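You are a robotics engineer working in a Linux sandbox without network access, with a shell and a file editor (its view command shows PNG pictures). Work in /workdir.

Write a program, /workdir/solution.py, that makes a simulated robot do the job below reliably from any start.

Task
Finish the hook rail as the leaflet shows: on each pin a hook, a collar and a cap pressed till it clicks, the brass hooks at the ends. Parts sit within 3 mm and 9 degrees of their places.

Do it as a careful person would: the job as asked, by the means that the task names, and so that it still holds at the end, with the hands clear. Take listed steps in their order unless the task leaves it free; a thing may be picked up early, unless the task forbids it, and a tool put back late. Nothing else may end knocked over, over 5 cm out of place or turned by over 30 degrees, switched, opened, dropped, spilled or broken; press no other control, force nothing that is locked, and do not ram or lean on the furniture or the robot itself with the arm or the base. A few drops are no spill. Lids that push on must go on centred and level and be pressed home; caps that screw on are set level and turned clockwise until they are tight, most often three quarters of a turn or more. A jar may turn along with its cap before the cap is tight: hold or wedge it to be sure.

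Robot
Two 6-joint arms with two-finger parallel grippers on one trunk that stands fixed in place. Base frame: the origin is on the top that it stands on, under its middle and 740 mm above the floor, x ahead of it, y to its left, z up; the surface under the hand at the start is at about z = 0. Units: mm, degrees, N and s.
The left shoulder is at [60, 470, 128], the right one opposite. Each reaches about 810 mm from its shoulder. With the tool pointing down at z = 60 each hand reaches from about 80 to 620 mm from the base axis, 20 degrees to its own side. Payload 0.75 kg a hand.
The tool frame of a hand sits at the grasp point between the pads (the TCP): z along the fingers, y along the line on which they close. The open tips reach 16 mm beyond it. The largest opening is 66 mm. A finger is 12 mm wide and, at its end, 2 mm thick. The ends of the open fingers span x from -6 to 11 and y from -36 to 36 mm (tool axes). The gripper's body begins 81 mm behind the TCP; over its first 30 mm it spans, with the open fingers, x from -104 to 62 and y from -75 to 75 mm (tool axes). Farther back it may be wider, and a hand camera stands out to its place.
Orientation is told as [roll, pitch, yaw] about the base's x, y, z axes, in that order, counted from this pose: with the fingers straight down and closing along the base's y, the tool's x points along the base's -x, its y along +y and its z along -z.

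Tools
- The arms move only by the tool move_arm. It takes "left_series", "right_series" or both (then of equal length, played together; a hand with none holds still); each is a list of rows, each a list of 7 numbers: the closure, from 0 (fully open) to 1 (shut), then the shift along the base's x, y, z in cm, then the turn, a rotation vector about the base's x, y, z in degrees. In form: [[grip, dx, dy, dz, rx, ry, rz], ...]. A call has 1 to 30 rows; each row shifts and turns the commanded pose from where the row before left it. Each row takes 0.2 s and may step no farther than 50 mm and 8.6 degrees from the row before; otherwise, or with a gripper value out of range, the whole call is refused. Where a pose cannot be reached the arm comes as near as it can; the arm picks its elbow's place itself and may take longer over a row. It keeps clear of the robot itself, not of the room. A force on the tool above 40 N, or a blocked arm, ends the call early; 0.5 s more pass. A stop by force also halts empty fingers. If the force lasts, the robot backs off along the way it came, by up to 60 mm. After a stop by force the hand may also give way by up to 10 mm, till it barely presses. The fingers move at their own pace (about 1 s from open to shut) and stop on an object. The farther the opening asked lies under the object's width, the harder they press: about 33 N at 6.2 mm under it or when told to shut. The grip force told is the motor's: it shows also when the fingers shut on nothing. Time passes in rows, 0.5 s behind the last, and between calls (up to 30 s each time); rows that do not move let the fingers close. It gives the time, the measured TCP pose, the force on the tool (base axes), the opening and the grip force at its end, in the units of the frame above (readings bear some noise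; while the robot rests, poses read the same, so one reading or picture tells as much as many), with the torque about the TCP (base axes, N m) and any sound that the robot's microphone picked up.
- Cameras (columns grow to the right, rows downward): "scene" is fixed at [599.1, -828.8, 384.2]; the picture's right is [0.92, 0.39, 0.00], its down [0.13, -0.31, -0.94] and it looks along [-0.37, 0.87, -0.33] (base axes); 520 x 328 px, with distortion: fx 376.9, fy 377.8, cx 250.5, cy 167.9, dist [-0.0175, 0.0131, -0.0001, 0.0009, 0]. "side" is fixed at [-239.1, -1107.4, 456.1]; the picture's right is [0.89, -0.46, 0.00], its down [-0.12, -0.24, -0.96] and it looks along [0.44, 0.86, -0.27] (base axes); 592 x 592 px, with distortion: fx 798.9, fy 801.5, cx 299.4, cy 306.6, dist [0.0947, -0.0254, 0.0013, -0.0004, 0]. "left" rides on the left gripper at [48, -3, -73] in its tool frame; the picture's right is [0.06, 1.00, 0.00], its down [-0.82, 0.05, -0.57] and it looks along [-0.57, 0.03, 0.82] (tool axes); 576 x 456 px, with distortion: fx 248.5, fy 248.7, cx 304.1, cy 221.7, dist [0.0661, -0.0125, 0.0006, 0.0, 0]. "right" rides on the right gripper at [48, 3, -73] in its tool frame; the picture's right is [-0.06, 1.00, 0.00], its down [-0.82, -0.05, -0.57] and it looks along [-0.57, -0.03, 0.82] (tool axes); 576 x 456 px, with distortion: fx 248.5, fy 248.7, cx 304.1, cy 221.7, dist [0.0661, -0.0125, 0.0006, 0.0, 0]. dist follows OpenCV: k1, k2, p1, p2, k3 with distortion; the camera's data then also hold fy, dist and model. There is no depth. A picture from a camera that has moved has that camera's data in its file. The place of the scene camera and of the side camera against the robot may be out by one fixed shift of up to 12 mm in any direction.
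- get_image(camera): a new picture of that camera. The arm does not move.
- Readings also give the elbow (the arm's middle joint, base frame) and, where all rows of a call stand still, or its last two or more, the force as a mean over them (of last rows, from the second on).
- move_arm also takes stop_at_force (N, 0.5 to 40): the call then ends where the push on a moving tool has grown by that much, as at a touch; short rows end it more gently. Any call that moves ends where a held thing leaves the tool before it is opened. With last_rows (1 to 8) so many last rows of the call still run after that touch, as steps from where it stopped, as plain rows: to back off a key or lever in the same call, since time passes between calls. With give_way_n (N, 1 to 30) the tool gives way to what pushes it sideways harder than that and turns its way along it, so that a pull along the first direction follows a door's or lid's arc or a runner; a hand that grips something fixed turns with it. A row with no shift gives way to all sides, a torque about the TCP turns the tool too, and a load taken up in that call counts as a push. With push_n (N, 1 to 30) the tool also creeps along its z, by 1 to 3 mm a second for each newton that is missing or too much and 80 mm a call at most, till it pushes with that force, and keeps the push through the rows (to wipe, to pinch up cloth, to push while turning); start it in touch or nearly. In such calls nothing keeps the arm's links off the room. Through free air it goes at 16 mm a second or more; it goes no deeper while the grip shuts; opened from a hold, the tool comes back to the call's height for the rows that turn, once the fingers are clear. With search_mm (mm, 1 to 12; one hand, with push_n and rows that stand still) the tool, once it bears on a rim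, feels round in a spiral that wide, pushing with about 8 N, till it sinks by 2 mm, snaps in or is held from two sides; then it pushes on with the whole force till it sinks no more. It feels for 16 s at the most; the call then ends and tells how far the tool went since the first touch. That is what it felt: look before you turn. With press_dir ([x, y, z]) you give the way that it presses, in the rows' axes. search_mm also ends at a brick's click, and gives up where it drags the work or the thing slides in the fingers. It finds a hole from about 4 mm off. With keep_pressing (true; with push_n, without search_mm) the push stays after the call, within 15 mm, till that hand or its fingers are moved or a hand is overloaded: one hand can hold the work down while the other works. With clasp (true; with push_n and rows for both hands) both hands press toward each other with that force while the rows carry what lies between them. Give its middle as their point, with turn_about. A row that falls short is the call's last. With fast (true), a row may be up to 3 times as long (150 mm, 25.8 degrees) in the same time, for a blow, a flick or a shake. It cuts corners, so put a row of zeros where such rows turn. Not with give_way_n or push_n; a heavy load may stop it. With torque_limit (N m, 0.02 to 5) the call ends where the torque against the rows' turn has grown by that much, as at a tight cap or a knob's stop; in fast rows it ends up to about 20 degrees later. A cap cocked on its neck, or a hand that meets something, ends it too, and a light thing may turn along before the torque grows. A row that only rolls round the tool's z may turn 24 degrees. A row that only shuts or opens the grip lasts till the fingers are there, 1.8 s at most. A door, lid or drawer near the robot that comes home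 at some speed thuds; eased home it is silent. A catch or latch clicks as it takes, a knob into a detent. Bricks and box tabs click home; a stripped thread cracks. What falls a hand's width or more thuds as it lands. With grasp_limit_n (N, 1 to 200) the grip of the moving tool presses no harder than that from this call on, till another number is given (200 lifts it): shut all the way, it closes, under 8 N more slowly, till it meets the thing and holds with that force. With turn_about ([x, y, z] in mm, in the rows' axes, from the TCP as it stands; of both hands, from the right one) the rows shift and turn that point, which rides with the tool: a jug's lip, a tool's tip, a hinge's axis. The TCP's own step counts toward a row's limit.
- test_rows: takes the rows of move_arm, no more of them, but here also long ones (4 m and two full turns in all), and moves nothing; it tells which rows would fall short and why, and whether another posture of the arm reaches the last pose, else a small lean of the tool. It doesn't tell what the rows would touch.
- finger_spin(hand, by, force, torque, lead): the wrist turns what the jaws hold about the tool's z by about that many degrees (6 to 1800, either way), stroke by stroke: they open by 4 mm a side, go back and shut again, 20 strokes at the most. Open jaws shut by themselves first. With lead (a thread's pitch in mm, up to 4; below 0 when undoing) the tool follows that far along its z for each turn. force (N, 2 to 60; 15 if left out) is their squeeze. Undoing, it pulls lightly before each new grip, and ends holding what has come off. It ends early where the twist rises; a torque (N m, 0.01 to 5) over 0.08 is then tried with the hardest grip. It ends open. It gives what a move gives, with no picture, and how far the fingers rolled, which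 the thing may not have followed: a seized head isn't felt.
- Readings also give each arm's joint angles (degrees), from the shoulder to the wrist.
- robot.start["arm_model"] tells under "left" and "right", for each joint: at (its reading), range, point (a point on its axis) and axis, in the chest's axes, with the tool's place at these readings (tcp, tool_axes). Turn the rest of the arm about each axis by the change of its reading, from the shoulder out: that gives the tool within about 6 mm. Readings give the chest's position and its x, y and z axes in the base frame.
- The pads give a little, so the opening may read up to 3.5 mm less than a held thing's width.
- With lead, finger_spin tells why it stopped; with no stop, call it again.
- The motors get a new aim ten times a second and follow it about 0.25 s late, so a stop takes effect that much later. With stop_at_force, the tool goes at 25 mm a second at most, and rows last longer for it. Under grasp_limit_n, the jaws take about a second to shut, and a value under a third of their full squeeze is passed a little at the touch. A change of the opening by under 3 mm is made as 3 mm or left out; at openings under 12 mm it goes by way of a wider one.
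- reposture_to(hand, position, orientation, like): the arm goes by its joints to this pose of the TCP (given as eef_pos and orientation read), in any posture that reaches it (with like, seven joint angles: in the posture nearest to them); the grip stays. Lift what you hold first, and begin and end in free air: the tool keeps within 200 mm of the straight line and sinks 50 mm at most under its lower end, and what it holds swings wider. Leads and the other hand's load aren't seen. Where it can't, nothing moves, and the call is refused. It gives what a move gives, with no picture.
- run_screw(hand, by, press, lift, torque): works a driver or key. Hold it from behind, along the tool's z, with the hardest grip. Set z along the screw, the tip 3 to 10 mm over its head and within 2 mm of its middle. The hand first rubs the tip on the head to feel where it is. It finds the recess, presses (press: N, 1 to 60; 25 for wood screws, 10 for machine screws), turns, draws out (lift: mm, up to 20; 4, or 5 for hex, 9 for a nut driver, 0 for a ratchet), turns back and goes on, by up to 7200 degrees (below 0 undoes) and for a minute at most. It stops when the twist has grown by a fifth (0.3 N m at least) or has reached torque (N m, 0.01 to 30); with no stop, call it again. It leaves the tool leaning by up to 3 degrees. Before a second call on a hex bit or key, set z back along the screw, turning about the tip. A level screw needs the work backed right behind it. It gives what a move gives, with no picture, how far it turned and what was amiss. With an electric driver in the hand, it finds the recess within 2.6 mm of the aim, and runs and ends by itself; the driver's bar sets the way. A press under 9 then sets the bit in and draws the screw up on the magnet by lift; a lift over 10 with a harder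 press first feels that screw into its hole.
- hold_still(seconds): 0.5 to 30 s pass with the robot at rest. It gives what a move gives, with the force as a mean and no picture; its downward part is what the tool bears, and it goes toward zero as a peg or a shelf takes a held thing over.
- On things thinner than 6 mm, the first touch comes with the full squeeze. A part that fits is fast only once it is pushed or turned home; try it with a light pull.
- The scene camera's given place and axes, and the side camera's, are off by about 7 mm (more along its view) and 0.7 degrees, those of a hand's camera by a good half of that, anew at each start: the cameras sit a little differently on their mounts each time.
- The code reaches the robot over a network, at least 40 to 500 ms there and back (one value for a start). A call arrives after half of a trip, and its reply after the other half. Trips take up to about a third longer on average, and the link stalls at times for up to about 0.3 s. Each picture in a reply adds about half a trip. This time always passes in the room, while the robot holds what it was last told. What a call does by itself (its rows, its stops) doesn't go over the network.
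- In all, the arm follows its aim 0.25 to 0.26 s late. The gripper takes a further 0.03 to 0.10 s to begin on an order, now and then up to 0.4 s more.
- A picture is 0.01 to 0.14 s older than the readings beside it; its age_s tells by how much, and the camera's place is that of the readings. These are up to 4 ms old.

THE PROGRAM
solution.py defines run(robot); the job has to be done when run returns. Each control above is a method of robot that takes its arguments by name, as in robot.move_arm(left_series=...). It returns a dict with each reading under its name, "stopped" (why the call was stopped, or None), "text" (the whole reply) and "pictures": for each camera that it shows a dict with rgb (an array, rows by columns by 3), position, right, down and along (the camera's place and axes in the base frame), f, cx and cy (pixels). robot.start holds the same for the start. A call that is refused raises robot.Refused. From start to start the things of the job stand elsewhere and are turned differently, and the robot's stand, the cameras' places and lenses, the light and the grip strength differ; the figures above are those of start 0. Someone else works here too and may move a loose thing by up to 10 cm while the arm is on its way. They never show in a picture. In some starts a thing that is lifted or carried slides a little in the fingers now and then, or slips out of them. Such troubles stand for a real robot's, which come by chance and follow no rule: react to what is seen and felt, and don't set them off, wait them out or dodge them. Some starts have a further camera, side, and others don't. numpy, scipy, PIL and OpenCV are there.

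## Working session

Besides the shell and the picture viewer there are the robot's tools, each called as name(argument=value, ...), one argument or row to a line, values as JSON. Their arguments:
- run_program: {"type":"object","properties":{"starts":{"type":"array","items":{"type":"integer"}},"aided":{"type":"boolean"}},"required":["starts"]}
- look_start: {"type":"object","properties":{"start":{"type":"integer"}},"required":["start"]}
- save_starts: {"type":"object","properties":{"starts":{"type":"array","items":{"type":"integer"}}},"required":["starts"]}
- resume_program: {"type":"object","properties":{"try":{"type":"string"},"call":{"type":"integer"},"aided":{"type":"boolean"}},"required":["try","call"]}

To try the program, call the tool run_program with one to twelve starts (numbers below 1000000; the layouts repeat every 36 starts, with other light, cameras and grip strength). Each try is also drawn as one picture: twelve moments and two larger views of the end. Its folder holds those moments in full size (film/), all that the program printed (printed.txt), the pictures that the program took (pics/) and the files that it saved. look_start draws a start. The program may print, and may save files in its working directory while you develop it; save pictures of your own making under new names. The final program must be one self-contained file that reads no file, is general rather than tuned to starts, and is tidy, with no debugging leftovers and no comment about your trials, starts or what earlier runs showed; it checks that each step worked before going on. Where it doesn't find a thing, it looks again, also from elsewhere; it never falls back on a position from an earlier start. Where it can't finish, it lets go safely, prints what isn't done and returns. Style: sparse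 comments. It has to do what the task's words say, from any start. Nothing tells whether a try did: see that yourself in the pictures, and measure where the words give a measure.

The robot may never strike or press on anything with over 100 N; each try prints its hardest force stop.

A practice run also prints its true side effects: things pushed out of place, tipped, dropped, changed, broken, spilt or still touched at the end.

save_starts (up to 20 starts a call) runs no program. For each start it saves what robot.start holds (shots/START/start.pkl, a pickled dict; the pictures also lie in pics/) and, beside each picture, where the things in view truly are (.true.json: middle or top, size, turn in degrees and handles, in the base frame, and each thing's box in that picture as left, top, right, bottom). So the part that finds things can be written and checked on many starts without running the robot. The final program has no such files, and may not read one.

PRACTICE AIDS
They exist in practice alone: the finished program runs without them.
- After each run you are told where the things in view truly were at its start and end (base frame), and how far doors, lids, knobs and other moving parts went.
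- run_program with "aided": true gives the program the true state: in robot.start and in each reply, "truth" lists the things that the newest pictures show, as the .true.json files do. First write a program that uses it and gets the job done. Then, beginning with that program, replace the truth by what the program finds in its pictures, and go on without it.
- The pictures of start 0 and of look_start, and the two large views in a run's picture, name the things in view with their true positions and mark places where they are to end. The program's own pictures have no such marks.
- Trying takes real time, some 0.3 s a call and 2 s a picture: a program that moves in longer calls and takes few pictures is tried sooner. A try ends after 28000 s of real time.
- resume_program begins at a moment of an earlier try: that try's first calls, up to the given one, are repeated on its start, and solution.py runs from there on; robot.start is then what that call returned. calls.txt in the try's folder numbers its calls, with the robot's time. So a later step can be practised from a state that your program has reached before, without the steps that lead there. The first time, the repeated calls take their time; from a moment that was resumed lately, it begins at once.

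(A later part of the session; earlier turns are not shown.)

```bash
cd /workdir; cat src/a_geometry.py src/b_calibration.py src/c_rail.py
```

```text
from contextlib import suppress

import cv2
import numpy as np
from scipy import ndimage as ndi
from scipy.linalg import block_diag
from scipy.spatial.transform import Rotation

UP = np.array([0.0, 0.0, 1.0])
DOWN = np.diag([-1.0, 1.0, -1.0])


def turn(vector):
    return cv2.Rodrigues(np.asarray(vector, float))[0]


def turn_vector(matrix):
    return Rotation.from_matrix(matrix).as_rotvec()


def about(axis, angle):
    c, s = np.cos(angle), np.sin(angle)
    i, j = (axis + 1) % 3, (axis + 2) % 3
    m = np.eye(3)
    m[i, i], m[j, j], m[j, i], m[i, j] = c, c, s, -s
    return m


def unit(v):
    v = np.asarray(v, float)
    return v / np.maximum(np.linalg.norm(v, axis=-1, keepdims=True), 1e-9)


def wrap(angle):
    return (angle + np.pi) % (2 * np.pi) - np.pi


class Pose:
    def __init__(self, p=(0, 0, 0), R=None):
        self.p = np.array(p, float)
        self.R = np.eye(3) if R is None else R

    def __matmul__(self, other):
        return Pose(self.p + self.R @ other.p, self.R @ other.R)

    def __call__(self, points):
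        return np.asarray(points, float) @ self.R.T + self.p

    def inv(self):
        return Pose(-self.R.T @ self.p, self.R.T)

    def shifted(self, shift):
        return Pose(self.p + shift, self.R)

    def nudged(self, x):
        return Pose(self.p + x[:3], turn(x[3:6]) @ self.R)

    def minus(self, other):
        return np.r_[self.p - other.p, turn_vector(self.R @ other.R.T)]


def hand_down(p, yaw=0.0):
    return Pose(p, about(2, yaw) @ DOWN)


class Chain:
    """Kinematics of one arm; angles in radians, right-handed, zero when it points up."""
    UPPER = np.array([59.5, 0.0, 300.0])
    FORE, HAND = 300.0, 199.75
    AXES = (2, 1, 1, 2, 1, 2)
    LOW = np.radians([-170, -95, 26, -150, 12, -171])
    HIGH = np.radians([170, 68, 170, 150, 121, 171])

    def __init__(self, shoulder):
        self.shoulder = np.array(shoulder, float)

    def frames(self, q):
        R, p, points, axes = np.eye(3), self.shoulder, [], []
        for j, axis in enumerate(self.AXES):
            points.append(p)
            axes.append(R[:, axis])
            R = R @ about(axis, q[j])
            if j == 1:
                p = p + R @ self.UPPER
            elif j == 2:
                p = p + R[:, 2] * self.FORE
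        return np.array(points), np.array(axes), Pose(p + R[:, 2] * self.HAND, R)

    def forward(self, q):
        return self.frames(q)[2]

    def jacobian(self, q):
        points, axes, tool = self.frames(q)
        return np.vstack([np.cross(axes, tool.p - points).T, axes.T])

    def weights(self, q):
        points, axes, tool = self.frames(q)
        masses = ((1.3, (points[1] + points[2]) / 2), (1.2, (points[2] + points[4]) / 2),
                  (1.0, tool([0, 0, -100])))
        moments = np.zeros(6)
        for (mass, centre), last in zip(masses, (2, 3, 5)):
            arms = np.cross(centre - points[:last], -UP)
            moments[:last] += mass * 0.00981 * (arms * axes[:last]).sum(1)
        return moments

    def inverse(self, pose):
        w = pose.p - pose.R[:, 2] * self.HAND - self.shoulder
        radius, upper = np.hypot(w[0], w[1]), np.linalg.norm(self.UPPER)
        kink = np.arctan2(self.UPPER[0], self.UPPER[2])
        cosine = (w @ w - upper ** 2 - self.FORE ** 2) / (2 * upper * self.FORE)
        bend = np.arccos(np.clip(cosine, -1, 1))
        q0 = np.arctan2(w[1], w[0])
        q1 = (np.arctan2(radius, w[2]) - kink
              - np.arctan2(self.FORE * np.sin(bend), upper + self.FORE * np.cos(bend)))
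        m = (about(2, q0) @ about(1, q1 + bend + kink)).T @ pose.R
        return np.array([q0, q1, bend + kink, np.arctan2(m[1, 2], m[0, 2]),
                         np.arccos(np.clip(m[2, 2], -1, 1)), np.arctan2(m[2, 1], -m[2, 0])])

    def margin(self, q):
        return np.degrees(min((q - self.LOW).min(), (self.HIGH - q).min()))


def sample(image, pixels):
    pixels = np.asarray(pixels, np.float32)
    if not pixels.size:
        return np.zeros(pixels.shape[:-1])
    grid = pixels.reshape(len(pixels), -1, 2)
    return cv2.remap(image, grid, None, cv2.INTER_LINEAR, borderMode=cv2.BORDER_REPLICATE).reshape(pixels.shape[:-1])


def blur(image, sigma):
    return cv2.GaussianBlur(image, (0, 0), sigma)


def disc(size):
    return cv2.getStructuringElement(cv2.MORPH_ELLIPSE, (size, size))


def fill_hull(mask, pixels, value, border):
    hull = np.round(cv2.convexHull(np.clip(pixels, -2000, 2000).astype(np.float32))).astype(np.int32)
    cv2.fillConvexPoly(mask, hull, value)
    cv2.polylines(mask, [hull], True, value, 2 * int(border) + 1)


def slopes(function, x, steps):
    y = function(x)
    return y, np.array([(function(x + s * e) - y) / s for s, e in zip(steps, np.eye(len(x)))]).T


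def fit(misses, x0, information, steps, start=None, rounds=6):
    """Robust Gauss-Newton with a Gaussian prior; misses are in units of their noise."""
    x = x0.copy() if start is None else start.copy()
    for k in range(rounds):
        r, J = slopes(misses, x, steps)
        w = 1 / (1 + (r / 2) ** 2) if k or start is not None else np.ones(len(r))
        normal = information + J.T @ (J * w[:, None])
        step = np.linalg.solve(normal, information @ (x0 - x) - J.T @ (w * r))
        x += step
        if step @ normal @ step < 0.01 and k:
            break
    return x, normal


class View:
    """One picture of a hand camera; pose is where that camera is believed to have been."""

    def __init__(self, picture, side, q, gap):
        self.side, self.q, self.gap = side, q, gap
        self.rgb = blur(picture["rgb"].astype(np.float32), 0.5)
        self.focal = np.array([picture["f"], picture.get("fy", picture["f"])])
        self.centre = np.array([picture["cx"], picture["cy"]])
        self.dist = np.array(picture.get("dist", np.zeros(5)), float)
        self.size = np.array(self.rgb.shape[1::-1])
        self.light = self.rgb.mean(2)
        R, G, B = self.rgb.transpose(2, 0, 1)
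        self.red = (R - G) / (R + G + 20)
        self.warm = (R - B) / (R + B + 20)
        self.yellow = (G - B) / (G + B + 20)
        self.bright = np.log(self.light + 10)
        self.maps = {}
        self.pose = self.mount = self.hidden = self.bench = None

    def project(self, points, pose=None):
        pose = pose or self.pose
        local = (np.asarray(points, float) - pose.p) @ pose.R
        xy = local[..., :2] / np.maximum(local[..., 2:], 1.0)
        r2 = np.minimum((xy ** 2).sum(-1, keepdims=True), 3.0)
        k1, k2, p1, p2, k3 = self.dist
        shear = 2 * xy[..., :1] * xy[..., 1:] * [p1, p2] + (r2 + 2 * xy ** 2) * [p2, p1]
        return (xy * (1 + r2 * (k1 + r2 * (k2 + r2 * k3))) + shear) * self.focal + self.centre

    def rays(self, pixels):
        pixels = np.asarray(pixels, float)
        seen = (pixels - self.centre) / self.focal
        xy = seen.copy()
        for _ in range(6):
            ray = np.concatenate([xy, np.ones_like(xy[..., :1])], -1)
            xy = xy + seen - (self.project(ray * 100, Pose()) - self.centre) / self.focal
        return unit(ray) @ self.pose.R.T

    def on_level(self, pixels, z):
        rays = self.rays(pixels)
        return self.pose.p + rays * ((z - self.pose.p[2]) / np.minimum(rays[..., 2:], -0.05))

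    def shows(self, pixels):
        return ((pixels > 3) & (pixels < self.size - 4)).all(-1) & (sample(self.hidden, pixels) == 0)

    def sees(self, points):
        visible = self.shows(self.project(points))
        if self.bench:
            rise = (BOARD_TOP - points[:, 2:]) / (self.pose.p[2] - points[:, 2:])
            visible &= (rise[:, 0] < 0.02) | (self.bench.floor(points + rise * (self.pose.p - points), -1.0) == 0)
        return visible

    def normals(self, points, along, outward, pose=None):
        pixels = self.project(points, pose)
        across = unit(self.project(points + along, pose) - pixels)[:, ::-1] * [-1, 1]
        facing = ((self.project(points + outward, pose) - pixels) * across).sum(1)
        return pixels, across * np.sign(facing)[:, None]

    def steps(self, image, pixels, normals, reach, behind=False):
        """Places of a step in the image along each normal, with the levels before and after."""
        s = np.arange(-reach - 3, reach + 3.01, 0.25)
        line = pixels[:, None] + normals[:, None] * s[:, None]
        profile = sample(image, line)
        inner, outer = profile[:, :6].mean(1), profile[:, -6:].mean(1)
        share = (profile - outer[:, None]) / (inner - outer + 1e-6)[:, None]
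        offset = s[0] - 0.125 + 0.25 * np.clip(1.6 * share - 0.3, 0, 1).sum(1)
        clean = (np.abs(share - (s < offset[:, None])) * (np.abs(s - offset[:, None]) > 2.5)).max(1)
        usable = (behind | self.shows(line).all(1)) & (clean < 0.4)
        return pixels + normals * offset[:, None], inner, outer, usable


class Calibration:
    """Kalman filter over each arm's joint offsets, flex and camera mount, and the rail's place."""
    ARM = np.r_[np.radians([1.0, 1.0, 1.0, 2.0, 2.0, 3.5, 0.05, 0.05]), 3.0, 3.0, 2.0,
                [3.5] * 3, np.radians([0.5] * 3)]
    SHAKE = np.r_[0.15, 0.15, 0.25, np.radians([0.05] * 3)]

    def __init__(self, chains):
        self.chains = chains
        n = len(self.ARM)
        self.slots = {"left": np.arange(n), "right": np.arange(n, 2 * n)}
        self.x = np.zeros(2 * n + 3)
        self.P = np.diag(np.r_[self.ARM, self.ARM, 30.0, 30.0, 0.1] ** 2)

    def own(self, side, x=None):
        return (self.x if x is None else x)[self.slots[side]]

    def bias(self, side, q, x=None):
        own = self.own(side, x)
        return own[:6] + np.r_[0, own[6:8], 0, 0, 0] * self.chains[side].weights(q)

    def tool(self, side, q, x=None):
        return self.chains[side].forward(q + self.bias(side, q, x)).shifted(self.own(side, x)[8:11])

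    def joints(self, side, pose):
        q = self.chains[side].inverse(pose.shifted(-self.own(side)[8:11]))
        return q - self.bias(side, q - self.bias(side, q))

    def mount(self, side, x=None):
        sign = 1 if side == "left" else -1
        nominal = Pose([47.7, -2.85 * sign, -72.7], about(2, np.pi / 2 - 0.06 * sign) @ about(0, -0.6119))
        return nominal.nudged(self.own(side, x)[11:])

    def rail(self, x=None):
        x = self.x if x is None else x
        return Pose([x[-3], x[-2], RAIL_TOP], about(2, x[-1]))

    def loosen_rail(self, shift, angle):
        self.P[-3:, -3:] += np.diag([shift, shift, angle]) ** 2

    def place(self, view):
        view.mount = self.mount(view.side)
        view.pose = self.tool(view.side, view.q) @ view.mount
        hide_fingers(view)

    def state(self, view):
        """The part of the state that bears on a view, with that view's own small error added."""
        used = np.r_[self.slots[view.side], -3, -2, -1]
        x0 = np.r_[self.x[used], np.zeros(6)]
        P = block_diag(self.P[np.ix_(used, used)], np.diag(self.SHAKE ** 2))

        def poses(y):
            x = self.x.copy()
            x[used] = y[:-6]
            mount = self.mount(view.side, x)
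            return (self.tool(view.side, view.q, x) @ mount).nudged(y[-6:]), mount, self.rail(x)
        return used, x0, P, poses

    def update(self, view, gather, reaches):
        """gather(camera, mount, rail, reach) measures and returns the misses as a function."""
        used, x0, P, poses = self.state(view)
        steps, y = 1e-3 * np.r_[self.ARM, 1, 1, 0.01, self.SHAKE], None
        for reach in reaches:
            misses = gather(*poses(x0 if y is None else y), reach)
            if misses is None:
                return False
            y, normal = fit(lambda z: misses(*poses(z)), x0, np.linalg.inv(P), steps, y)
        gain = self.P[:, used] @ np.linalg.inv(P[:-6, :-6])
        self.x = self.x + gain @ (y - x0)[:-6]
        self.P = self.P + gain @ (np.linalg.inv(normal) - P)[:-6, :-6] @ gain.T
        self.P = (self.P + self.P.T) / 2
        view.pose, view.mount, _ = poses(y)
        return True

    def apparent(self, views, point, spread):
        """Joint covariance of the poses at which a thing at this point appears in the views."""
        rows = []
        for view in views:
            seen = view.pose.inv() @ Pose(point)
            A = slopes(lambda x: (self.tool(view.side, view.q, x) @ self.mount(view.side, x) @ seen)
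                       .minus(Pose(point)), self.x, np.full(len(self.x), 1e-5))[1]
            rows.append(A)
        A, n = np.vstack(rows), len(views)
        return (A @ self.P @ A.T + np.kron(np.ones((n, n)), np.diag(spread ** 2))
                + np.kron(np.eye(n), np.diag((2 * self.SHAKE) ** 2)))


BOARD_TOP, RAIL_TOP = 18.0, 34.0
RAIL_HALF = np.array([23.37, 189.5])
PINS = np.array([[13.3, 80.35 * k, 20.0] for k in range(-2, 3)])
STUDS = PINS + [-20.1, 0, -14.7]


def red_mask(view):
    return ((view.red > 0.2) & (view.rgb[..., 0] > 40)).astype(np.uint8)


def find_rail(calibration, view):
    """Places the rail roughly, by a red patch of its size."""
    labels, count = ndi.label(cv2.morphologyEx(red_mask(view), cv2.MORPH_OPEN, disc(7)))
    for k in range(1, count + 1):
        points = view.on_level(np.argwhere(labels == k)[::3, ::-1], RAIL_TOP)[:, :2]
        middle, size, angle = cv2.minAreaRect(points.astype(np.float32))
        if size[0] > size[1]:
            size, angle = size[::-1], angle + 90
        if np.all(np.abs(size - 2 * RAIL_HALF) < (25, 50)):
            calibration.x[-3:] = *middle, wrap(np.radians(2 * angle)) / 2
            calibration.loosen_rail(30.0, 0.1)
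            ends = PINS[[0, -1]] * [0, 1, 0]
            pixels = view.project(calibration.rail()(ends))

            def misses(camera, mount, rail):
                return (view.project(rail(ends), camera) - pixels).ravel() / 5
            return calibration.update(view, lambda *_: misses, (0,))
    return False


def pin_heads(view):
    """Centres of small grey spots on the red rail."""
    near = cv2.dilate(cv2.morphologyEx(red_mask(view), cv2.MORPH_OPEN, np.ones((9, 9))), np.ones((17, 17)))
    dip = cv2.morphologyEx(view.warm, cv2.MORPH_BLACKHAT, disc(21))
    labels, _ = ndi.label((dip > 0.12) & (near > 0) & (view.rgb[..., 1] > 35))
    found = []
    for k, (rows, cols) in enumerate(ndi.find_objects(labels), 1):
        box = np.s_[rows.start - 3:rows.stop + 3, cols.start - 3:cols.stop + 3]
        corners = np.array([[cols.start, rows.start], [cols.stop, rows.stop]])
        if np.ptp(corners, axis=0).max() > 24 or not view.shows(corners).all():
            continue
        spot, warm = labels[box] == k, view.warm[box]
        low = np.percentile(warm[spot], 15)
        high = np.percentile(warm[~ndi.binary_dilation(spot, iterations=2)], 30)
        if spot.sum() >= 6 and high - low > 0.12:
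            weight = np.clip((0.7 - (warm - low) / (high - low)) / 0.45, 0, 1) * ndi.binary_dilation(spot)
            found.append(corners[0] - 3 + ndi.center_of_mass(weight)[::-1])
    return np.array(found).reshape(-1, 2)


def pair_up(expected, H, P, spots, noise=0.6):
    """Most likely pairing of expected pixels (slopes H, state covariance P) with spots."""
    def grow(pair):
        mean, C = expected.ravel().copy(), H @ P @ H.T
        pairs, score = [], 0.0
        while True:
            blocks = np.array([C[2 * i:2 * i + 2, 2 * i:2 * i + 2] for i in range(len(expected))])
            blocks += noise ** 2 * np.eye(2)
            d = spots[None] - mean.reshape(-1, 1, 2)
            far = np.einsum("isa,iab,isb->is", d, np.linalg.inv(blocks), d)
            gains = np.where(far < 16, 8 - far / 2 - np.log(np.linalg.det(blocks))[:, None] / 2, -99)
            for i, s in pairs:
                gains[i], gains[:, s] = -99, -99
            i, s = pair if not pairs else np.unravel_index(gains.argmax(), gains.shape)
            if gains[i, s] < (0 if pairs else -9):
                return score, pairs
            pairs.append((i, s))
            score += gains[i, s]
            gain = C[:, 2 * i:2 * i + 2] @ np.linalg.inv(blocks[i])
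            mean, C = mean + gain @ d[i, s], C - gain @ C[2 * i:2 * i + 2]
    seeds = np.argwhere(np.linalg.norm(expected[:, None] - spots, axis=2) < 70)
    return max([(0.0, [])] + [grow(tuple(seed)) for seed in seeds])[1]


def rail_edges(view, camera, rail, reach):
    """Points on the rail's outline: places on the rail, pixels and normals."""
    found = []
    for sign in (1, -1):
        outward = np.array([sign, 0.0, 0.0])
        local = outward * RAIL_HALF[0] + np.outer(np.arange(-180, 181, 6.0), [0, 1, 0])
        points = rail(local)
        if (camera.p - points[0]) @ rail.R @ outward > -3:
            continue
        pixels, normals = view.normals(points, rail.R[:, 1], rail.R @ outward, camera)
        edge, inner, outer, usable = view.steps(view.red, pixels, normals, reach)
        usable &= (inner > 0.22) & (outer < inner - 0.12) & ((points - camera.p) @ camera.R[:, 2] > 30)
        usable &= sample(view.rgb[..., 0], edge + 3 * normals) > 45
        found.append(np.c_[local, edge, normals][usable])
    return np.vstack(found + [np.zeros((0, 7))])


def sight_rail(calibration, view, marks, known=()):
    """Refines the calibration by the rail's edges, its bare marks and other points on it whose
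    pixels are known (rows of place and pixel); gives the number of points that were used."""
    _, x0, P, poses = calibration.state(view)
    known = np.reshape(known, (-1, 5))
    noise = np.full(len(known), 1.2)
    if len(marks):
        def pixels(y):
            camera, _, rail = poses(y)
            return view.project(rail(marks), camera).ravel()
        expected, H = slopes(pixels, x0, 1e-2 * np.sqrt(np.diag(P)))
        spots = pin_heads(view)
        pairs = np.array(pair_up(expected.reshape(-1, 2), H, P, spots), int).reshape(-1, 2)
        known = np.r_[known, np.c_[marks[pairs[:, 0]], spots[pairs[:, 1]]]]
        noise = np.r_[noise, np.full(len(pairs), 0.35)]
        if len(known) < 3 and np.median(np.diag(H @ P @ H.T)) > 6 ** 2:
            return 0

    def gather(camera, mount, rail, reach):
        edges = rail_edges(view, camera, rail, reach) if reach else np.zeros((0, 7))
        blurred = max(0.6, 0.2 * np.sqrt(len(edges)))

        def misses(camera, mount, rail):
            across = ((view.project(rail(edges[:, :3]), camera) - edges[:, 3:5]) * edges[:, 5:]).sum(1)
            off = (view.project(rail(known[:, :3]), camera) - known[:, 3:]) / noise[:, None]
            return np.r_[off.ravel(), across / blurred]
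        return misses
    calibration.update(view, gather, (0, 4, 2))
    return len(known)


FINGER = np.array([[15.5, 17.5, -20], [8.14, 2, 16], [8.14, 0, 16], [-1.61, 0, 16], [-14.5, 3.6, -20]])


def finger_outline(gap, sign):
    return (FINGER + [0, gap / 2, 0]) * [1, sign, 1]


def hide_fingers(view):
    mask = np.zeros(view.light.shape, np.uint8)
    for sign in (1, -1):
        a, b, c, d, e = finger_outline(view.gap, sign)
        rim = [b + (a - b) * t for t in (1.25, 1, 0.5, 0)] + [c] + [d + (e - d) * t for t in (0, 0.5, 1, 2)]
        pixels = view.project(rim, view.mount)
        side = 4 * view.size[0] * sign
        corners = [[pixels[-1, 0], 2 * view.size[1]], [side, 2 * view.size[1]], [side, pixels[0, 1]]]
        cv2.fillPoly(mask, [np.round(np.r_[pixels, corners]).astype(np.int32)], 1)
    mask[int(0.8 * view.size[1]):] = 1
    view.hidden = cv2.dilate(mask, disc(7))


def sight_fingers(calibration, view):
    """Refines the camera's mount by the outline of the fingers."""
    points, along, outward = [], [], []
    for sign in (1, -1):
        a, b, c, d, e = finger_outline(view.gap, sign)
        for first, last, out in ((b, a, [1, 0, 0.5]), (c, d, [0, -sign, 0]), (d, e, [0, -sign, 0])):
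            for t in np.linspace(0.2, 0.75, 6):
                points.append(first + t * (last - first))
                along.append(unit(last - first))
                outward.append(out)
    points, along, outward = np.array(points), np.array(along), np.array(outward)

    def gather(camera, mount, rail, reach):
        pixels, normals = view.normals(points, along, outward, mount)
        edge, inner, outer, usable = view.steps(view.light, pixels, normals, reach, behind=True)
        usable &= (inner < 60) & (outer > 1.6 * inner + 10)
        if usable.sum() < 20:
            return None
        return lambda camera, mount, rail: ((view.project(points, mount) - edge) * normals).sum(1)[usable] / 0.7
    return calibration.update(view, gather, (8, 3, 2))
```

```bash
cd /workdir; cat src/d_shapes.py src/e_bench.py
```

```text
def resample(nodes, spacing, lengths=None):
    """Evenly spaced points on a polyline, and the stretch that each lies on."""
    if lengths is None:
        lengths = np.linalg.norm(np.diff(nodes, axis=0), axis=1)
    run = np.r_[0, np.cumsum(lengths)]
    count = max(int(run[-1] / spacing), 8)
    at = (np.arange(count) + 0.5) * run[-1] / count
    points = np.array([np.interp(at, run, column) for column in nodes.T]).T
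    return points, np.searchsorted(run, at) - 1


def scale_at(view, point):
    return view.focal[0] / max((point - view.pose.p) @ view.pose.R[:, 2], 30.0)


def yawed(count, *rotations):
    return [about(2, 2 * np.pi * k / count) @ R for R in rotations for k in range(count)]


class Hook:
    """A wire loop. Its origin lies under the middle of the eye; the foot runs along -x."""
    FOOT = [[3.8, 0], [3.3, 1.9], [1.9, 3.3], [0, 3.8], [-2, 3.35], [-6.45, 2.2], [-12, 4.23], [-30, 4.23]]
    skin, seat, width, crown = 1.1, 1.0, 10.7, 1.1
    hold = Pose([-36, 0, 18.5], np.diag([1.0, -1.0, -1.0]))

    def __init__(self, name, arm, topples):
        self.name, self.topples = name, np.radians(topples)
        half = np.r_[np.c_[self.FOOT, np.full(len(self.FOOT), self.skin)], arm]
        nodes = np.r_[half, half[-2::-1] * [1, -1, 1]]
        self.points, stretch = resample(nodes, 2.2)
        self.tangents = unit(np.diff(nodes, axis=0))[stretch]
        self.middle = (self.points.min(0) + self.points.max(0)) / 2
        self.arm = np.array(arm) * [1, 0, 1]
        self.resting = yawed(36, np.eye(3), about(0, np.pi / 2), about(0, -np.pi / 2))
        self.leaning = yawed(24, *[about(1, a) @ about(0, b) for a in np.radians([-100, -70, -35, -17, 0, 17, 35])
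                                   for b in np.radians([-110, -90, -70, -25, 0, 25, 70, 90, 110])])

    def pinches(self, R):
        """Ways to take it: middle, closing axis, width and the points that each pad may touch."""
        def both(points):
            return np.array([points, points], float)
        low, high = self.arm[1:3]
        along, across = unit(high - low), np.array([0, 2.0, 0])
        knee = low + 8 * along
        ends = np.array([[[4.9, 0, 1.1]], [self.arm[0] - [1.1, 0, 0]]])
        return [([-35, 0, 9], [0, 1, 0], self.width, both([[-35, 0, 6], [-36.5, 0, 12]])),
                ([-36, 0, 19], [0, 1, 0], self.width, both([low])),
                (ends.mean((0, 1)), unit([1, 0, -0.07]), 43.0, ends),
                ([-18, 0, 1.1], UP, 2.2, both([[-18, 0, 1.1] + across, [-18, 0, 1.1] - across])),
                (knee, np.cross(along, [0, 1, 0]), 2.2, both([knee + across, knee - across]))]

    def tilts(self, ups):
        """Angles from standing and from lying, for upward directions in its own axes."""
        return np.arccos(np.clip(ups[:, 2], -1, 1)), np.arccos(np.clip(np.abs(ups[:, 1]), 0, 1))

    def wires(self, view, scale):
        size = 2 * max(int(3.5 * scale), 3) + 1
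        if (self.name, size) not in view.maps:
            image = view.yellow if self is BRASS else -view.warm
            image = blur(cv2.morphologyEx(blur(image, 0.5), cv2.MORPH_TOPHAT, disc(size)), size / 11)
            strongest = cv2.dilate(image * (view.hidden == 0), np.ones((3 * size, 3 * size)))
            view.maps[self.name, size] = image / np.clip(0.7 * strongest, 0.08 if self is BRASS else 0.04, 0.08)
        return view.maps[self.name, size]

    def traces(self, view, pose, offsets, shifts=0):
        """Model points, lines across them in the picture and the evidence along those lines."""
        scale = scale_at(view, pose(self.middle))
        pixels = view.project(pose(self.points))
        along = view.project(pose(self.points + self.tangents)) - pixels
        normals = unit(along)[:, ::-1] * [-1, 1]
        clear = (np.linalg.norm(along, axis=1) > 0.35 * scale) & view.sees(pose(self.points))
        lines = pixels[clear, None] + normals[clear, None] * offsets[:, None] + shifts
        return self.points[clear], lines, sample(self.wires(view, scale), lines)

    def looks(self, view, pose):
        colour = view.stains[1] if self is BRASS else view.grey
        pixels = view.project(pose(self.points))
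        return min(np.clip(sample(colour, pixels[view.shows(pixels)]), 0, 1).sum() / 12, 1.0)

    def paint(self, mask, view, pose, value, border):
        width = 2 * (border + self.skin) * scale_at(view, pose(self.middle))
        cv2.polylines(mask, [np.round(view.project(pose(self.points))).astype(np.int32)], True, value, int(width))


class Round:
    """A body of revolution about z, given by radii and heights, with its base at the origin."""
    skin, width = 0.0, 15.0

    def __init__(self, name, profile, seat=0.0, topples=0.0, reach=0.0):
        self.name, self.seat, self.topples = name, seat, np.radians(topples)
        self.hold = Pose([-3.25, 0, reach], np.diag([1.0, -1.0, -1.0]))
        self.wall, self.crown = profile[1][1], profile[-1][1]
        self.points = np.vstack([self.ring(r, z) for r, z in profile])
        self.middle = np.array([0, 0, self.crown / 2])
        self.domed = len(profile) > 2
        self.resting = [np.eye(3)] + yawed(16, about(1, np.pi / 2))
        self.resting += [DOWN] + yawed(8, about(1, 2.75)) if self.domed else []
        self.leaning = yawed(16, *[about(1, a) for a in np.radians([20, 45, 70, 110, 135])])

    @staticmethod
    def ring(radius, z):
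        angles = np.arange(36) * np.pi / 18
        return np.c_[radius * np.cos(angles), radius * np.sin(angles), np.full(36, z)]

    def pinches(self, R):
        middle, ring = np.array([0, 0, self.wall / 2]), self.ring(1, 0)
        line = np.outer([2, self.wall / 2, self.wall - 2], UP)
        rolled = [about(2, roll) @ unit(np.cross(R[2], UP)) for roll in np.radians([0, -13, 13, -26, 26])]
        axes = ring[:18:2] if abs(R[2, 2]) > 0.95 else rolled
        face = self.middle + ring[::6] * (0.1 if self.domed else 2.5)
        return ([(middle, axis, self.width, np.array([line, line])) for axis in axes]
                + [(self.middle, UP, self.crown, np.array([face, face]))])

    def tilts(self, ups):
        angles = np.arccos(np.clip(ups[:, 2] if self.domed else np.abs(ups[:, 2]), -1, 1))
        return angles, np.abs(angles - np.pi / 2)

    def outline(self, view, pose, cloud, offsets, shifts):
        pixels = view.project(pose(cloud))
        hull = cv2.convexHull(pixels.astype(np.float32), returnPoints=False).ravel()
        hull = np.r_[hull, hull[0]]
        sides = np.diff(pixels[hull], axis=0)
        lengths = np.linalg.norm(sides, axis=1) + 1e-6
        points, stretch = resample(cloud[hull], 1.3 * scale_at(view, pose.p), lengths)
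        pixels = view.project(pose(points))
        clear = view.sees(pose(points))
        normals = (unit(sides)[stretch][:, ::-1] * [1, -1])[clear, None]
        lines = pixels[clear, None] + normals * offsets[:, None] + shifts
        return points[clear], lines, lambda image: sample(image, lines + normals) - sample(image, lines - normals)

    def traces(self, view, pose, offsets, shifts=0):
        facing = unit(view.pose.p - pose(self.middle)) @ pose.R[:, 2]
        if self.domed:
            face, holed = 0.0, facing < -0.6
            points, lines, rise = self.outline(view, pose, self.points, offsets, shifts)
            contrast = np.maximum(-0.3 * rise(view.bright), 0.1 * rise(view.bright))
            found = [(points, lines, (rise(view.red) + contrast) / 0.06)]
        else:
            face, holed = self.crown * (facing > 0), abs(facing) > 0.6
            cloud = self.ring(7.5, face) if abs(pose.R[2, 2]) > 0.7 else self.points
            points, lines, rise = self.outline(view, pose, cloud, offsets, shifts)
            found = [(points, lines, (rise(view.warm) + 0.15 * np.abs(rise(view.bright))) / 0.06)]
        if holed:
            points, lines, rise = self.outline(view, pose, self.ring(2.5, face), offsets, shifts)
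            found.append((points, lines, rise(view.bright) / 0.25))
        return [np.concatenate(column) for column in zip(*found)]

    def looks(self, view, pose):
        """Grey inside, cream or metal by its kind, and with a hole just where one should show."""
        facing = unit(view.pose.p - pose(self.middle)) @ pose.R[:, 2]
        face = not self.domed and abs(pose.R[2, 2]) > 0.7
        cloud = self.ring(7.5, self.crown * (facing > 0)) if face else self.points
        inside = np.zeros(view.light.shape, np.uint8)
        pixels = view.project(pose(cloud))
        fill_hull(inside, 0.8 * pixels + 0.2 * pixels.mean(0), 1, 0)
        inside = inside > view.hidden
        if inside.sum() < 15 or np.percentile(view.bright[inside], 80) < view.dim:
            return 0.0
        fill = min(view.grey[inside].mean() / (0.7 if self.domed or face else 0.5), 1.0)
        metal = np.clip((np.percentile(view.bluish[inside], 80) - 0.1) / 0.035, 0, 1)
        size = 2 * int(3.5 * scale_at(view, pose.p)) + 3
        if ("holes", size) not in view.maps:
            view.maps["holes", size] = cv2.morphologyEx(view.bright, cv2.MORPH_BLACKHAT, disc(size))
        hole = np.clip(view.maps["holes", size][inside].max() / 0.3 - 1, 0, 1)
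        opening = -facing if self.domed else abs(facing)
        odd = hole if opening < 0.4 else 1 - hole if opening > 0.8 else 0.0
        return fill * (1 - 0.2 * (metal if self.domed else 1 - metal)) * (1 - 0.35 * odd)

    def paint(self, mask, view, pose, value, border):
        fill_hull(mask, view.project(pose(self.points)), value, border * scale_at(view, pose.p))


STEEL = Hook("steel hook", [[-37, 4.23, 7.8], [-36, 4.23, 19.1], [-24, 4.23, 34.4], [-22.2, 0, 37.5]], 20)
BRASS = Hook("brass hook", [[-36.4, 4.23, 8.7], [-35.5, 4.23, 29.1], [-23.5, 4.23, 52.3], [-21.6, 0, 55.8]], 11)
COLLAR = Round("collar", [(7.5, 0), (7.5, 9)], 3.2, 59, 18.0)
CAP = Round("cap", [(7.5, 0), (7.5, 11.5), (6.5, 13.4), (4.5, 15), (2, 15.9), (0, 16)], 13.0, 45, 19.0)
PIN, STUD = Round("pin", [(2.5, 0), (2.5, 21)]), Round("stud", [(2.5, 0), (2.5, 6)])


def moved(shape, pose, x):
    """The pose shifted by x[:3] and turned by x[3:] about the middle of the shape."""
    R = turn(x[3:]) @ pose.R
    return Pose(pose(shape.middle) + x[:3] - R @ shape.middle, R)


def crests(shape, view, pose, reach):
    """For each model point the nearest strong evidence: pixel, normal, strength and distance."""
    offsets = np.arange(-reach - 1, reach + 1.01, 0.5)
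    points, lines, evidence = shape.traces(view, pose, offsets)
    before, here, after = evidence[:, :-2], evidence[:, 1:-1], evidence[:, 2:]
    liking = np.sqrt(np.clip(here, 0, None)) * np.exp(-(offsets[1:-1] / reach) ** 2 / 2)
    best = np.where((here >= before) & (here >= after), liking, -1).argmax(1)
    a, b, c = (m[np.arange(len(best)), best] for m in (before, here, after))
    distance = offsets[best + 1] + 0.25 * np.clip((c - a) / (2 * b - a - c + 1e-9), -1, 1)
    normals = unit(lines[:, -1] - lines[:, 0])
    strength = np.clip(1.5 * b - 0.5, 0, 1) * ((b >= a) & (b >= c))
    return points, lines[:, len(offsets) // 2] + normals * distance[:, None], normals, strength, distance


def align(shape, views, pose, covariance, reaches=(3.0, 2.0, 1.2, 0.8)):
    """Fits the pose at which the shape appears in each view; covariance ties these together.
    Gives the poses, the share of the model that each view bears out, and the prior's protest."""
    information = np.linalg.inv(covariance)
    x, steps = np.zeros((len(views), 6)), [0.01] * 3 + [1e-3] * 3
    for reach in np.repeat(reaches, 2):
        normal, pull, shares = information.copy(), -information @ x.ravel(), []
        for k, view in enumerate(views):
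            scale = scale_at(view, pose(shape.middle))
            span = np.ceil(max(reach * scale, 1.5) * 2) / 2
            points, pixels, normals, strength, distance = crests(shape, view, moved(shape, pose, x[k]), span)
            r, J = slopes(lambda y: ((view.project(moved(shape, pose, y)(points)) - pixels) * normals).sum(1),
                          x[k], steps)
            w = strength / (1 + (2 * r / span) ** 2) ** 2 / 0.6 ** 2
            swell = w / (w.sum() + 1 / 0.5 ** 2)
            weighted = J * w[:, None] - np.outer(swell, w @ J)
            block = np.s_[6 * k:6 * k + 6]
            normal[block, block] += J.T @ weighted
            pull[block] -= weighted.T @ r
            close = np.exp(-(distance / (0.6 + 0.3 * scale)) ** 2 / 2)
            shares.append((strength * close).sum() / max(len(points), 25))
        x += np.linalg.solve(normal, pull).reshape(-1, 6)
    return [moved(shape, pose, y) for y in x], np.array(shares), x.ravel() @ information @ x.ravel()


class Part:
    def __init__(self, shape, pose, score=1.0, shares=()):
        self.shape, self.pose, self.score, self.shares = shape, pose, score, shares
        self.failures, self.checked = 0, False

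    @property
    def middle(self):
        return self.pose(self.shape.middle)

    @property
    def points(self):
        return self.pose(self.shape.points)

    @property
    def rank(self):
        return self.score * (1.25 if isinstance(self.shape, Hook) else 1.0)

    def overlaps(self, other):
        if (self.shape is BRASS) != (other.shape is BRASS):
            return False
        small, large = (other, self) if isinstance(self.shape, Hook) else (self, other)
        if isinstance(small.shape, Hook):
            return np.linalg.norm(small.middle - large.middle) < 20
        if isinstance(large.shape, Round):
            return np.linalg.norm((small.middle - large.middle)[:2]) < 12
        return np.linalg.norm(large.points - small.middle, axis=1).min() < 7


class Bench:
    """The fixed things round the rail, and a relief of all that a hand has to clear."""
    BLOCKS = ((-170, 150, 440, BOARD_TOP), (-38, 38, 120, 30.0), (-26, 26, 206, RAIL_TOP + 1))
    LEAFLET, WALL = (170.0, 210.0, 0.55, 275.0), 375.0
    CORNER, CELL = np.array([-381.0, -761.0]), 2.0

    def __init__(self, rail, shoulders):
        self.frame = rail.shifted([0, 0, -RAIL_TOP])
        grid = np.stack(np.meshgrid(np.arange(400), np.arange(760), indexing="ij"), -1) * self.CELL + self.CORNER
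        x, y = grid[..., 0], grid[..., 1]
        self.cells = self.frame(np.dstack([grid, np.zeros_like(x)]))
        foot, half, slope, top = self.LEAFLET
        self.fixed = np.maximum(self.floor(self.cells), np.clip((x - foot) / slope + 4, 0, top) * (np.abs(y) < half))
        self.fixed[x > self.WALL] = 900
        for shoulder in shoulders:
            self.fixed[np.linalg.norm((self.cells - shoulder)[..., :2], axis=-1) < 105] = 200
        self.open = ndi.binary_erosion((self.fixed <= self.floor(self.cells)) & (y < 600), iterations=2)
        self.cloth, self.tint, self.parts, self.bare = np.zeros(x.shape), {}, [], []

    def floor(self, points, grown=0.0):
        local = self.frame.inv()(points)
        x, y, z = local[..., 0], np.abs(local[..., 1]), np.zeros(local.shape[:-1])
        for near, far, half, top in self.BLOCKS:
            z = np.where((x > near - grown) & (x < far + grown) & (y < half + grown), top, z)
        return z

    def index(self, points):
        cells = np.round((self.frame.inv()(points)[..., :2] - self.CORNER) / self.CELL).astype(int)
        return tuple(np.moveaxis(np.clip(cells, 0, np.array(self.fixed.shape) - 1), -1, 0))

    def relief(self, parts):
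        heights = self.fixed.astype(np.float32)
        depth = ndi.distance_transform_edt(ndi.binary_opening(self.cloth > 0, iterations=4)) * self.CELL
        heights = np.maximum(heights, np.clip(depth - 6, 0, 45).astype(np.float32))
        for part in parts:
            np.maximum.at(heights, self.index(part.points), part.points[:, 2] + part.shape.skin)
        return heights

    def study(self, view):
        """Marks in a view the open bench top and what is greyer or yellower than its wood."""
        width, height = view.size
        pixels = np.stack(np.meshgrid(np.arange(0, width, 4), np.arange(0, height, 4)), -1) + 1.5
        points, top = view.on_level(pixels, 12.0), view.pose.p[2]
        seen = np.linalg.norm((points - view.pose.p)[..., :2], axis=-1) < 1.25 * top
        seen &= self.open[self.index(points)]
        for level in np.arange(40, top - 40, 30.0):
            seen &= self.fixed[self.index(view.on_level(pixels, level))] < level
        shown, red, yellow = seen & view.shows(pixels), blur(view.red, 0.8), blur(view.yellow, 0.8)
        board = shown & (self.floor(points, -15.0) == BOARD_TOP) & (self.floor(points, 25.0) == BOARD_TOP)
        if board.sum() > 1000 or view.side not in self.tint:
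            self.tint[view.side] = [np.median(sample(image, pixels)[board]) for image in (red, yellow)]
        red, yellow = red - self.tint[view.side][0], yellow - self.tint[view.side][1]
        view.grey = np.clip(np.minimum((-red - 0.055) / 0.035, -yellow / 0.03), 0, 1)
        view.bluish = -red
        size = disc(int(7500 / top) | 1)
        pale, golden = (cv2.morphologyEx(image, cv2.MORPH_TOPHAT, size) for image in (-blur(view.warm, 0.8), yellow))
        view.stains = np.minimum(pale / 0.07, 2.5 * view.grey), np.minimum(golden / 0.09, yellow / 0.07)
        green = sample(((red < -0.135) & (yellow > -0.035)).astype(np.float32), pixels) > 0.9
        green = ndi.binary_opening(green & (self.floor(points, 10.0) == 0), iterations=2)
        green = ndi.binary_closing(np.pad(green, 4, "edge"), iterations=4)[4:-4, 4:-4]
        near = np.linalg.norm((self.cells - view.pose.p)[..., :2], axis=-1) < top
        at = (view.project(self.cells[near] + 12 * UP).T[::-1] - 1.5) / 4
        self.cloth[near] += ndi.map_coordinates(shown * (2.0 * green - 1), at, order=0)
        view.dim = np.median(sample(view.bright, pixels)[shown]) - 0.5 if shown.any() else 0.0
        view.free = cv2.resize((seen & ~green).astype(np.uint8), (width, height)) & (view.hidden == 0)
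        view.bench = self

    def note(self, calibration, view, ignored):
        """Brings the list of loose parts up to date with a picture."""
        self.study(view)
        self.parts = [part for part in self.parts if not gone(part, view)]
        for found in spot_parts(calibration, self, view, ignored):
            twins = [part for part in self.parts if part.overlaps(found)]
            doubtful = (self.cloth[self.index(found.middle)] > 0
                        or any(np.linalg.norm(found.middle - place) < 25 for place in self.bare))
            if found.rank > 0.5 * doubtful and all(found.rank > 0.8 * part.rank for part in twins):
                self.enter(found)

    def enter(self, found):
        twins = [part for part in self.parts if part.overlaps(found)]
        found.failures = max([found.failures] + [part.failures for part in twins])
        found.checked |= any(part.checked and part.shape is found.shape for part in twins)
        self.parts = [part for part in self.parts if part not in twins] + [found]

    def sunk(self, part):
        return max((self.floor(part.points, -8.0) - part.points[:, 2]).max() + part.shape.skin, 0.0)

    def settle(self, shape, R, middle):
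        """The pose in which the shape, turned so, rests with its middle over that place."""
        points = (shape.points - shape.middle) @ R.T + middle
        lift = (self.floor(points, -4.0) - points[:, 2]).max() + shape.skin
        return Pose(middle + lift * UP - R @ shape.middle, R)


def gone(part, view):
    """Whether the picture shows bare bench where the part should be."""
    if view.sees(part.points).mean() < 0.9:
        return False
    place = np.zeros(view.light.shape, np.uint8)
    part.shape.paint(place, view, part.pose, 1, 4.0)
    area = (view.stains[part.shape is BRASS][place > 0] > 1).sum() / scale_at(view, part.middle) ** 2
    return view.free[place > 0].mean() > 0.9 and area < 10


def guesses(bench, shape, view, pixel, radius, rotations, count):
    """The resting poses near a pixel that fit the picture best."""
    anchor = view.on_level(pixel, 20.0)
    scale = scale_at(view, anchor)
    steps = np.arange(-radius, radius + 0.1, 1.3) * scale
    shifts = np.stack(np.meshgrid(steps, steps), -1).reshape(-1, 2)
    level, found = bench.floor(anchor), []
    for R in rotations:
        height = shape.skin - ((shape.points - shape.middle) @ R[2]).min()
        pose = Pose(view.on_level(pixel, level + height) - R @ shape.middle, R)
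        evidence = shape.traces(view, pose, np.zeros(1), shifts)[2]
        scores = np.clip(evidence, 0, 1).sum(0) / max(len(evidence), 25)
        found.append((scores.max() + 0.2 * isinstance(shape, Round) * (R[2, 2] > 0.9), R, pixel + shifts[scores.argmax()], height))
    poses = []
    for _, R, centre, height in sorted(found, key=lambda guess: -guess[0]):
        for level in {0.0, BOARD_TOP, float(bench.floor(view.on_level(centre, RAIL_TOP + height)))}:
            middle = view.on_level(centre, level + height)
            for _ in range(3):
                middle = view.on_level(centre, bench.settle(shape, R, middle)(shape.middle)[2])
            pose = Pose(middle - R @ shape.middle, R)
            axes = np.s_[:, 2:] if isinstance(shape, Round) else np.s_[:, :]
            if all(np.linalg.norm(other(shape.middle) - middle) > 6 or np.abs(other.R - R)[axes].max() > 0.45
                   for other in poses):
                poses.append(pose)
        if len(poses) >= count:
            break
    return poses


def likeness(shape, view, pose):
    """How well a part accounts for the stain round it, and has the colour of its kind."""
    inner, outer = np.zeros((2, *view.light.shape), np.uint8)
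    shape.paint(inner, view, pose, 1, 1.5)
    shape.paint(outer, view, pose, 1, 7.0 if isinstance(shape, Hook) else 12.0)
    stain = view.stains[shape is BRASS]
    if isinstance(shape, Round):
        stain = np.maximum(stain, 1.7 * view.grey * view.free)
    stain = np.clip(stain[outer > view.hidden] - 0.7, 0, 1)
    explained = stain[inner[outer > view.hidden] > 0].sum() / (stain.sum() + 3)
    return (0.4 + 0.6 * explained) * shape.looks(view, pose)


def rate(calibration, shape, views, pose, loose=False):
    """The part as it appears in the last view, scored by how well the views bear it out."""
    spread = np.r_[4, 4, 4, 0.25, 0.25, 0.25] if loose else np.r_[4, 4, 0.4, 0.02, 0.02, 0.2]
    poses, shares, protest = align(shape, views, pose, calibration.apparent(views, pose(shape.middle), spread))
    borne = np.mean(shares * [likeness(shape, view, seen) for view, seen in zip(views, poses)])
    unusual = 0.06 * (pose.R[2, 2] < 0.9) + loose * (0.08 if isinstance(shape, Hook) else 0.15)
    return Part(shape, poses[-1], borne - 0.004 * protest - unusual, shares)


def spot_parts(calibration, bench, view, ignored):
    """All parts that one picture shows, apart from the ignored ones."""
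    free, found = view.free.copy(), []
    for part in ignored:
        part.shape.paint(free, view, part.pose, 0, 4.0)
    for stain, shapes in zip(view.stains, ((STEEL, COLLAR, CAP), (BRASS,))):
        mask = free & (stain > 1)
        for _ in range(12):
            labels, count = ndi.label(cv2.dilate(mask, disc(int(1600 / view.pose.p[2]) | 1)))
            if not count:
                break
            blob = labels == np.bincount(labels[mask > 0]).argmax()
            pixels = np.argwhere(blob & (mask > 0))[:, ::-1]
            pixel = (pixels.min(0) + pixels.max(0)) / 2
            scale = scale_at(view, view.on_level(pixel, 20.0))
            area, extent = len(pixels) / scale ** 2, np.ptp(pixels, axis=0).max() / scale
            if area < 20:
                break
            parts = [rate(calibration, shape, [view], pose) for shape in shapes if extent < 110
                     for pose in guesses(bench, shape, view, pixel,
                                         22 if isinstance(shape, Hook) else max(6, extent / 2), shape.resting, 3)]
            best = max(parts, key=lambda part: part.rank, default=None)
            if best and best.rank > 0.2:
                found.append(best)
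                best.shape.paint(mask, view, best.pose, 0, 5.0)
            if mask[blob].sum() > 0.8 * len(pixels):
                mask[blob] = 0
    return found


def identify(calibration, bench, views, hint):
    """The part that the views show where the hinted one is thought to lie, however it rests."""
    shapes = (BRASS,) if hint.shape is BRASS else (STEEL, COLLAR, CAP)
    parts = []
    for loose in (False, True)[:len(views)]:
        for shape in shapes:
            radius = 22 if isinstance(shape, Hook) else 9
            for view in views:
                poses = guesses(bench, shape, view, view.project(hint.middle), radius,
                                shape.leaning if loose else shape.resting, 6)
                parts += [rate(calibration, shape, views, pose, loose) for pose in poses]
        best = max(parts, key=lambda part: part.rank - 0.02 * max(bench.sunk(part) - 3, 0))
        if best.score > 0.7:
            break
    best.pose = best.pose.shifted(bench.sunk(best) * UP)
    return best
```

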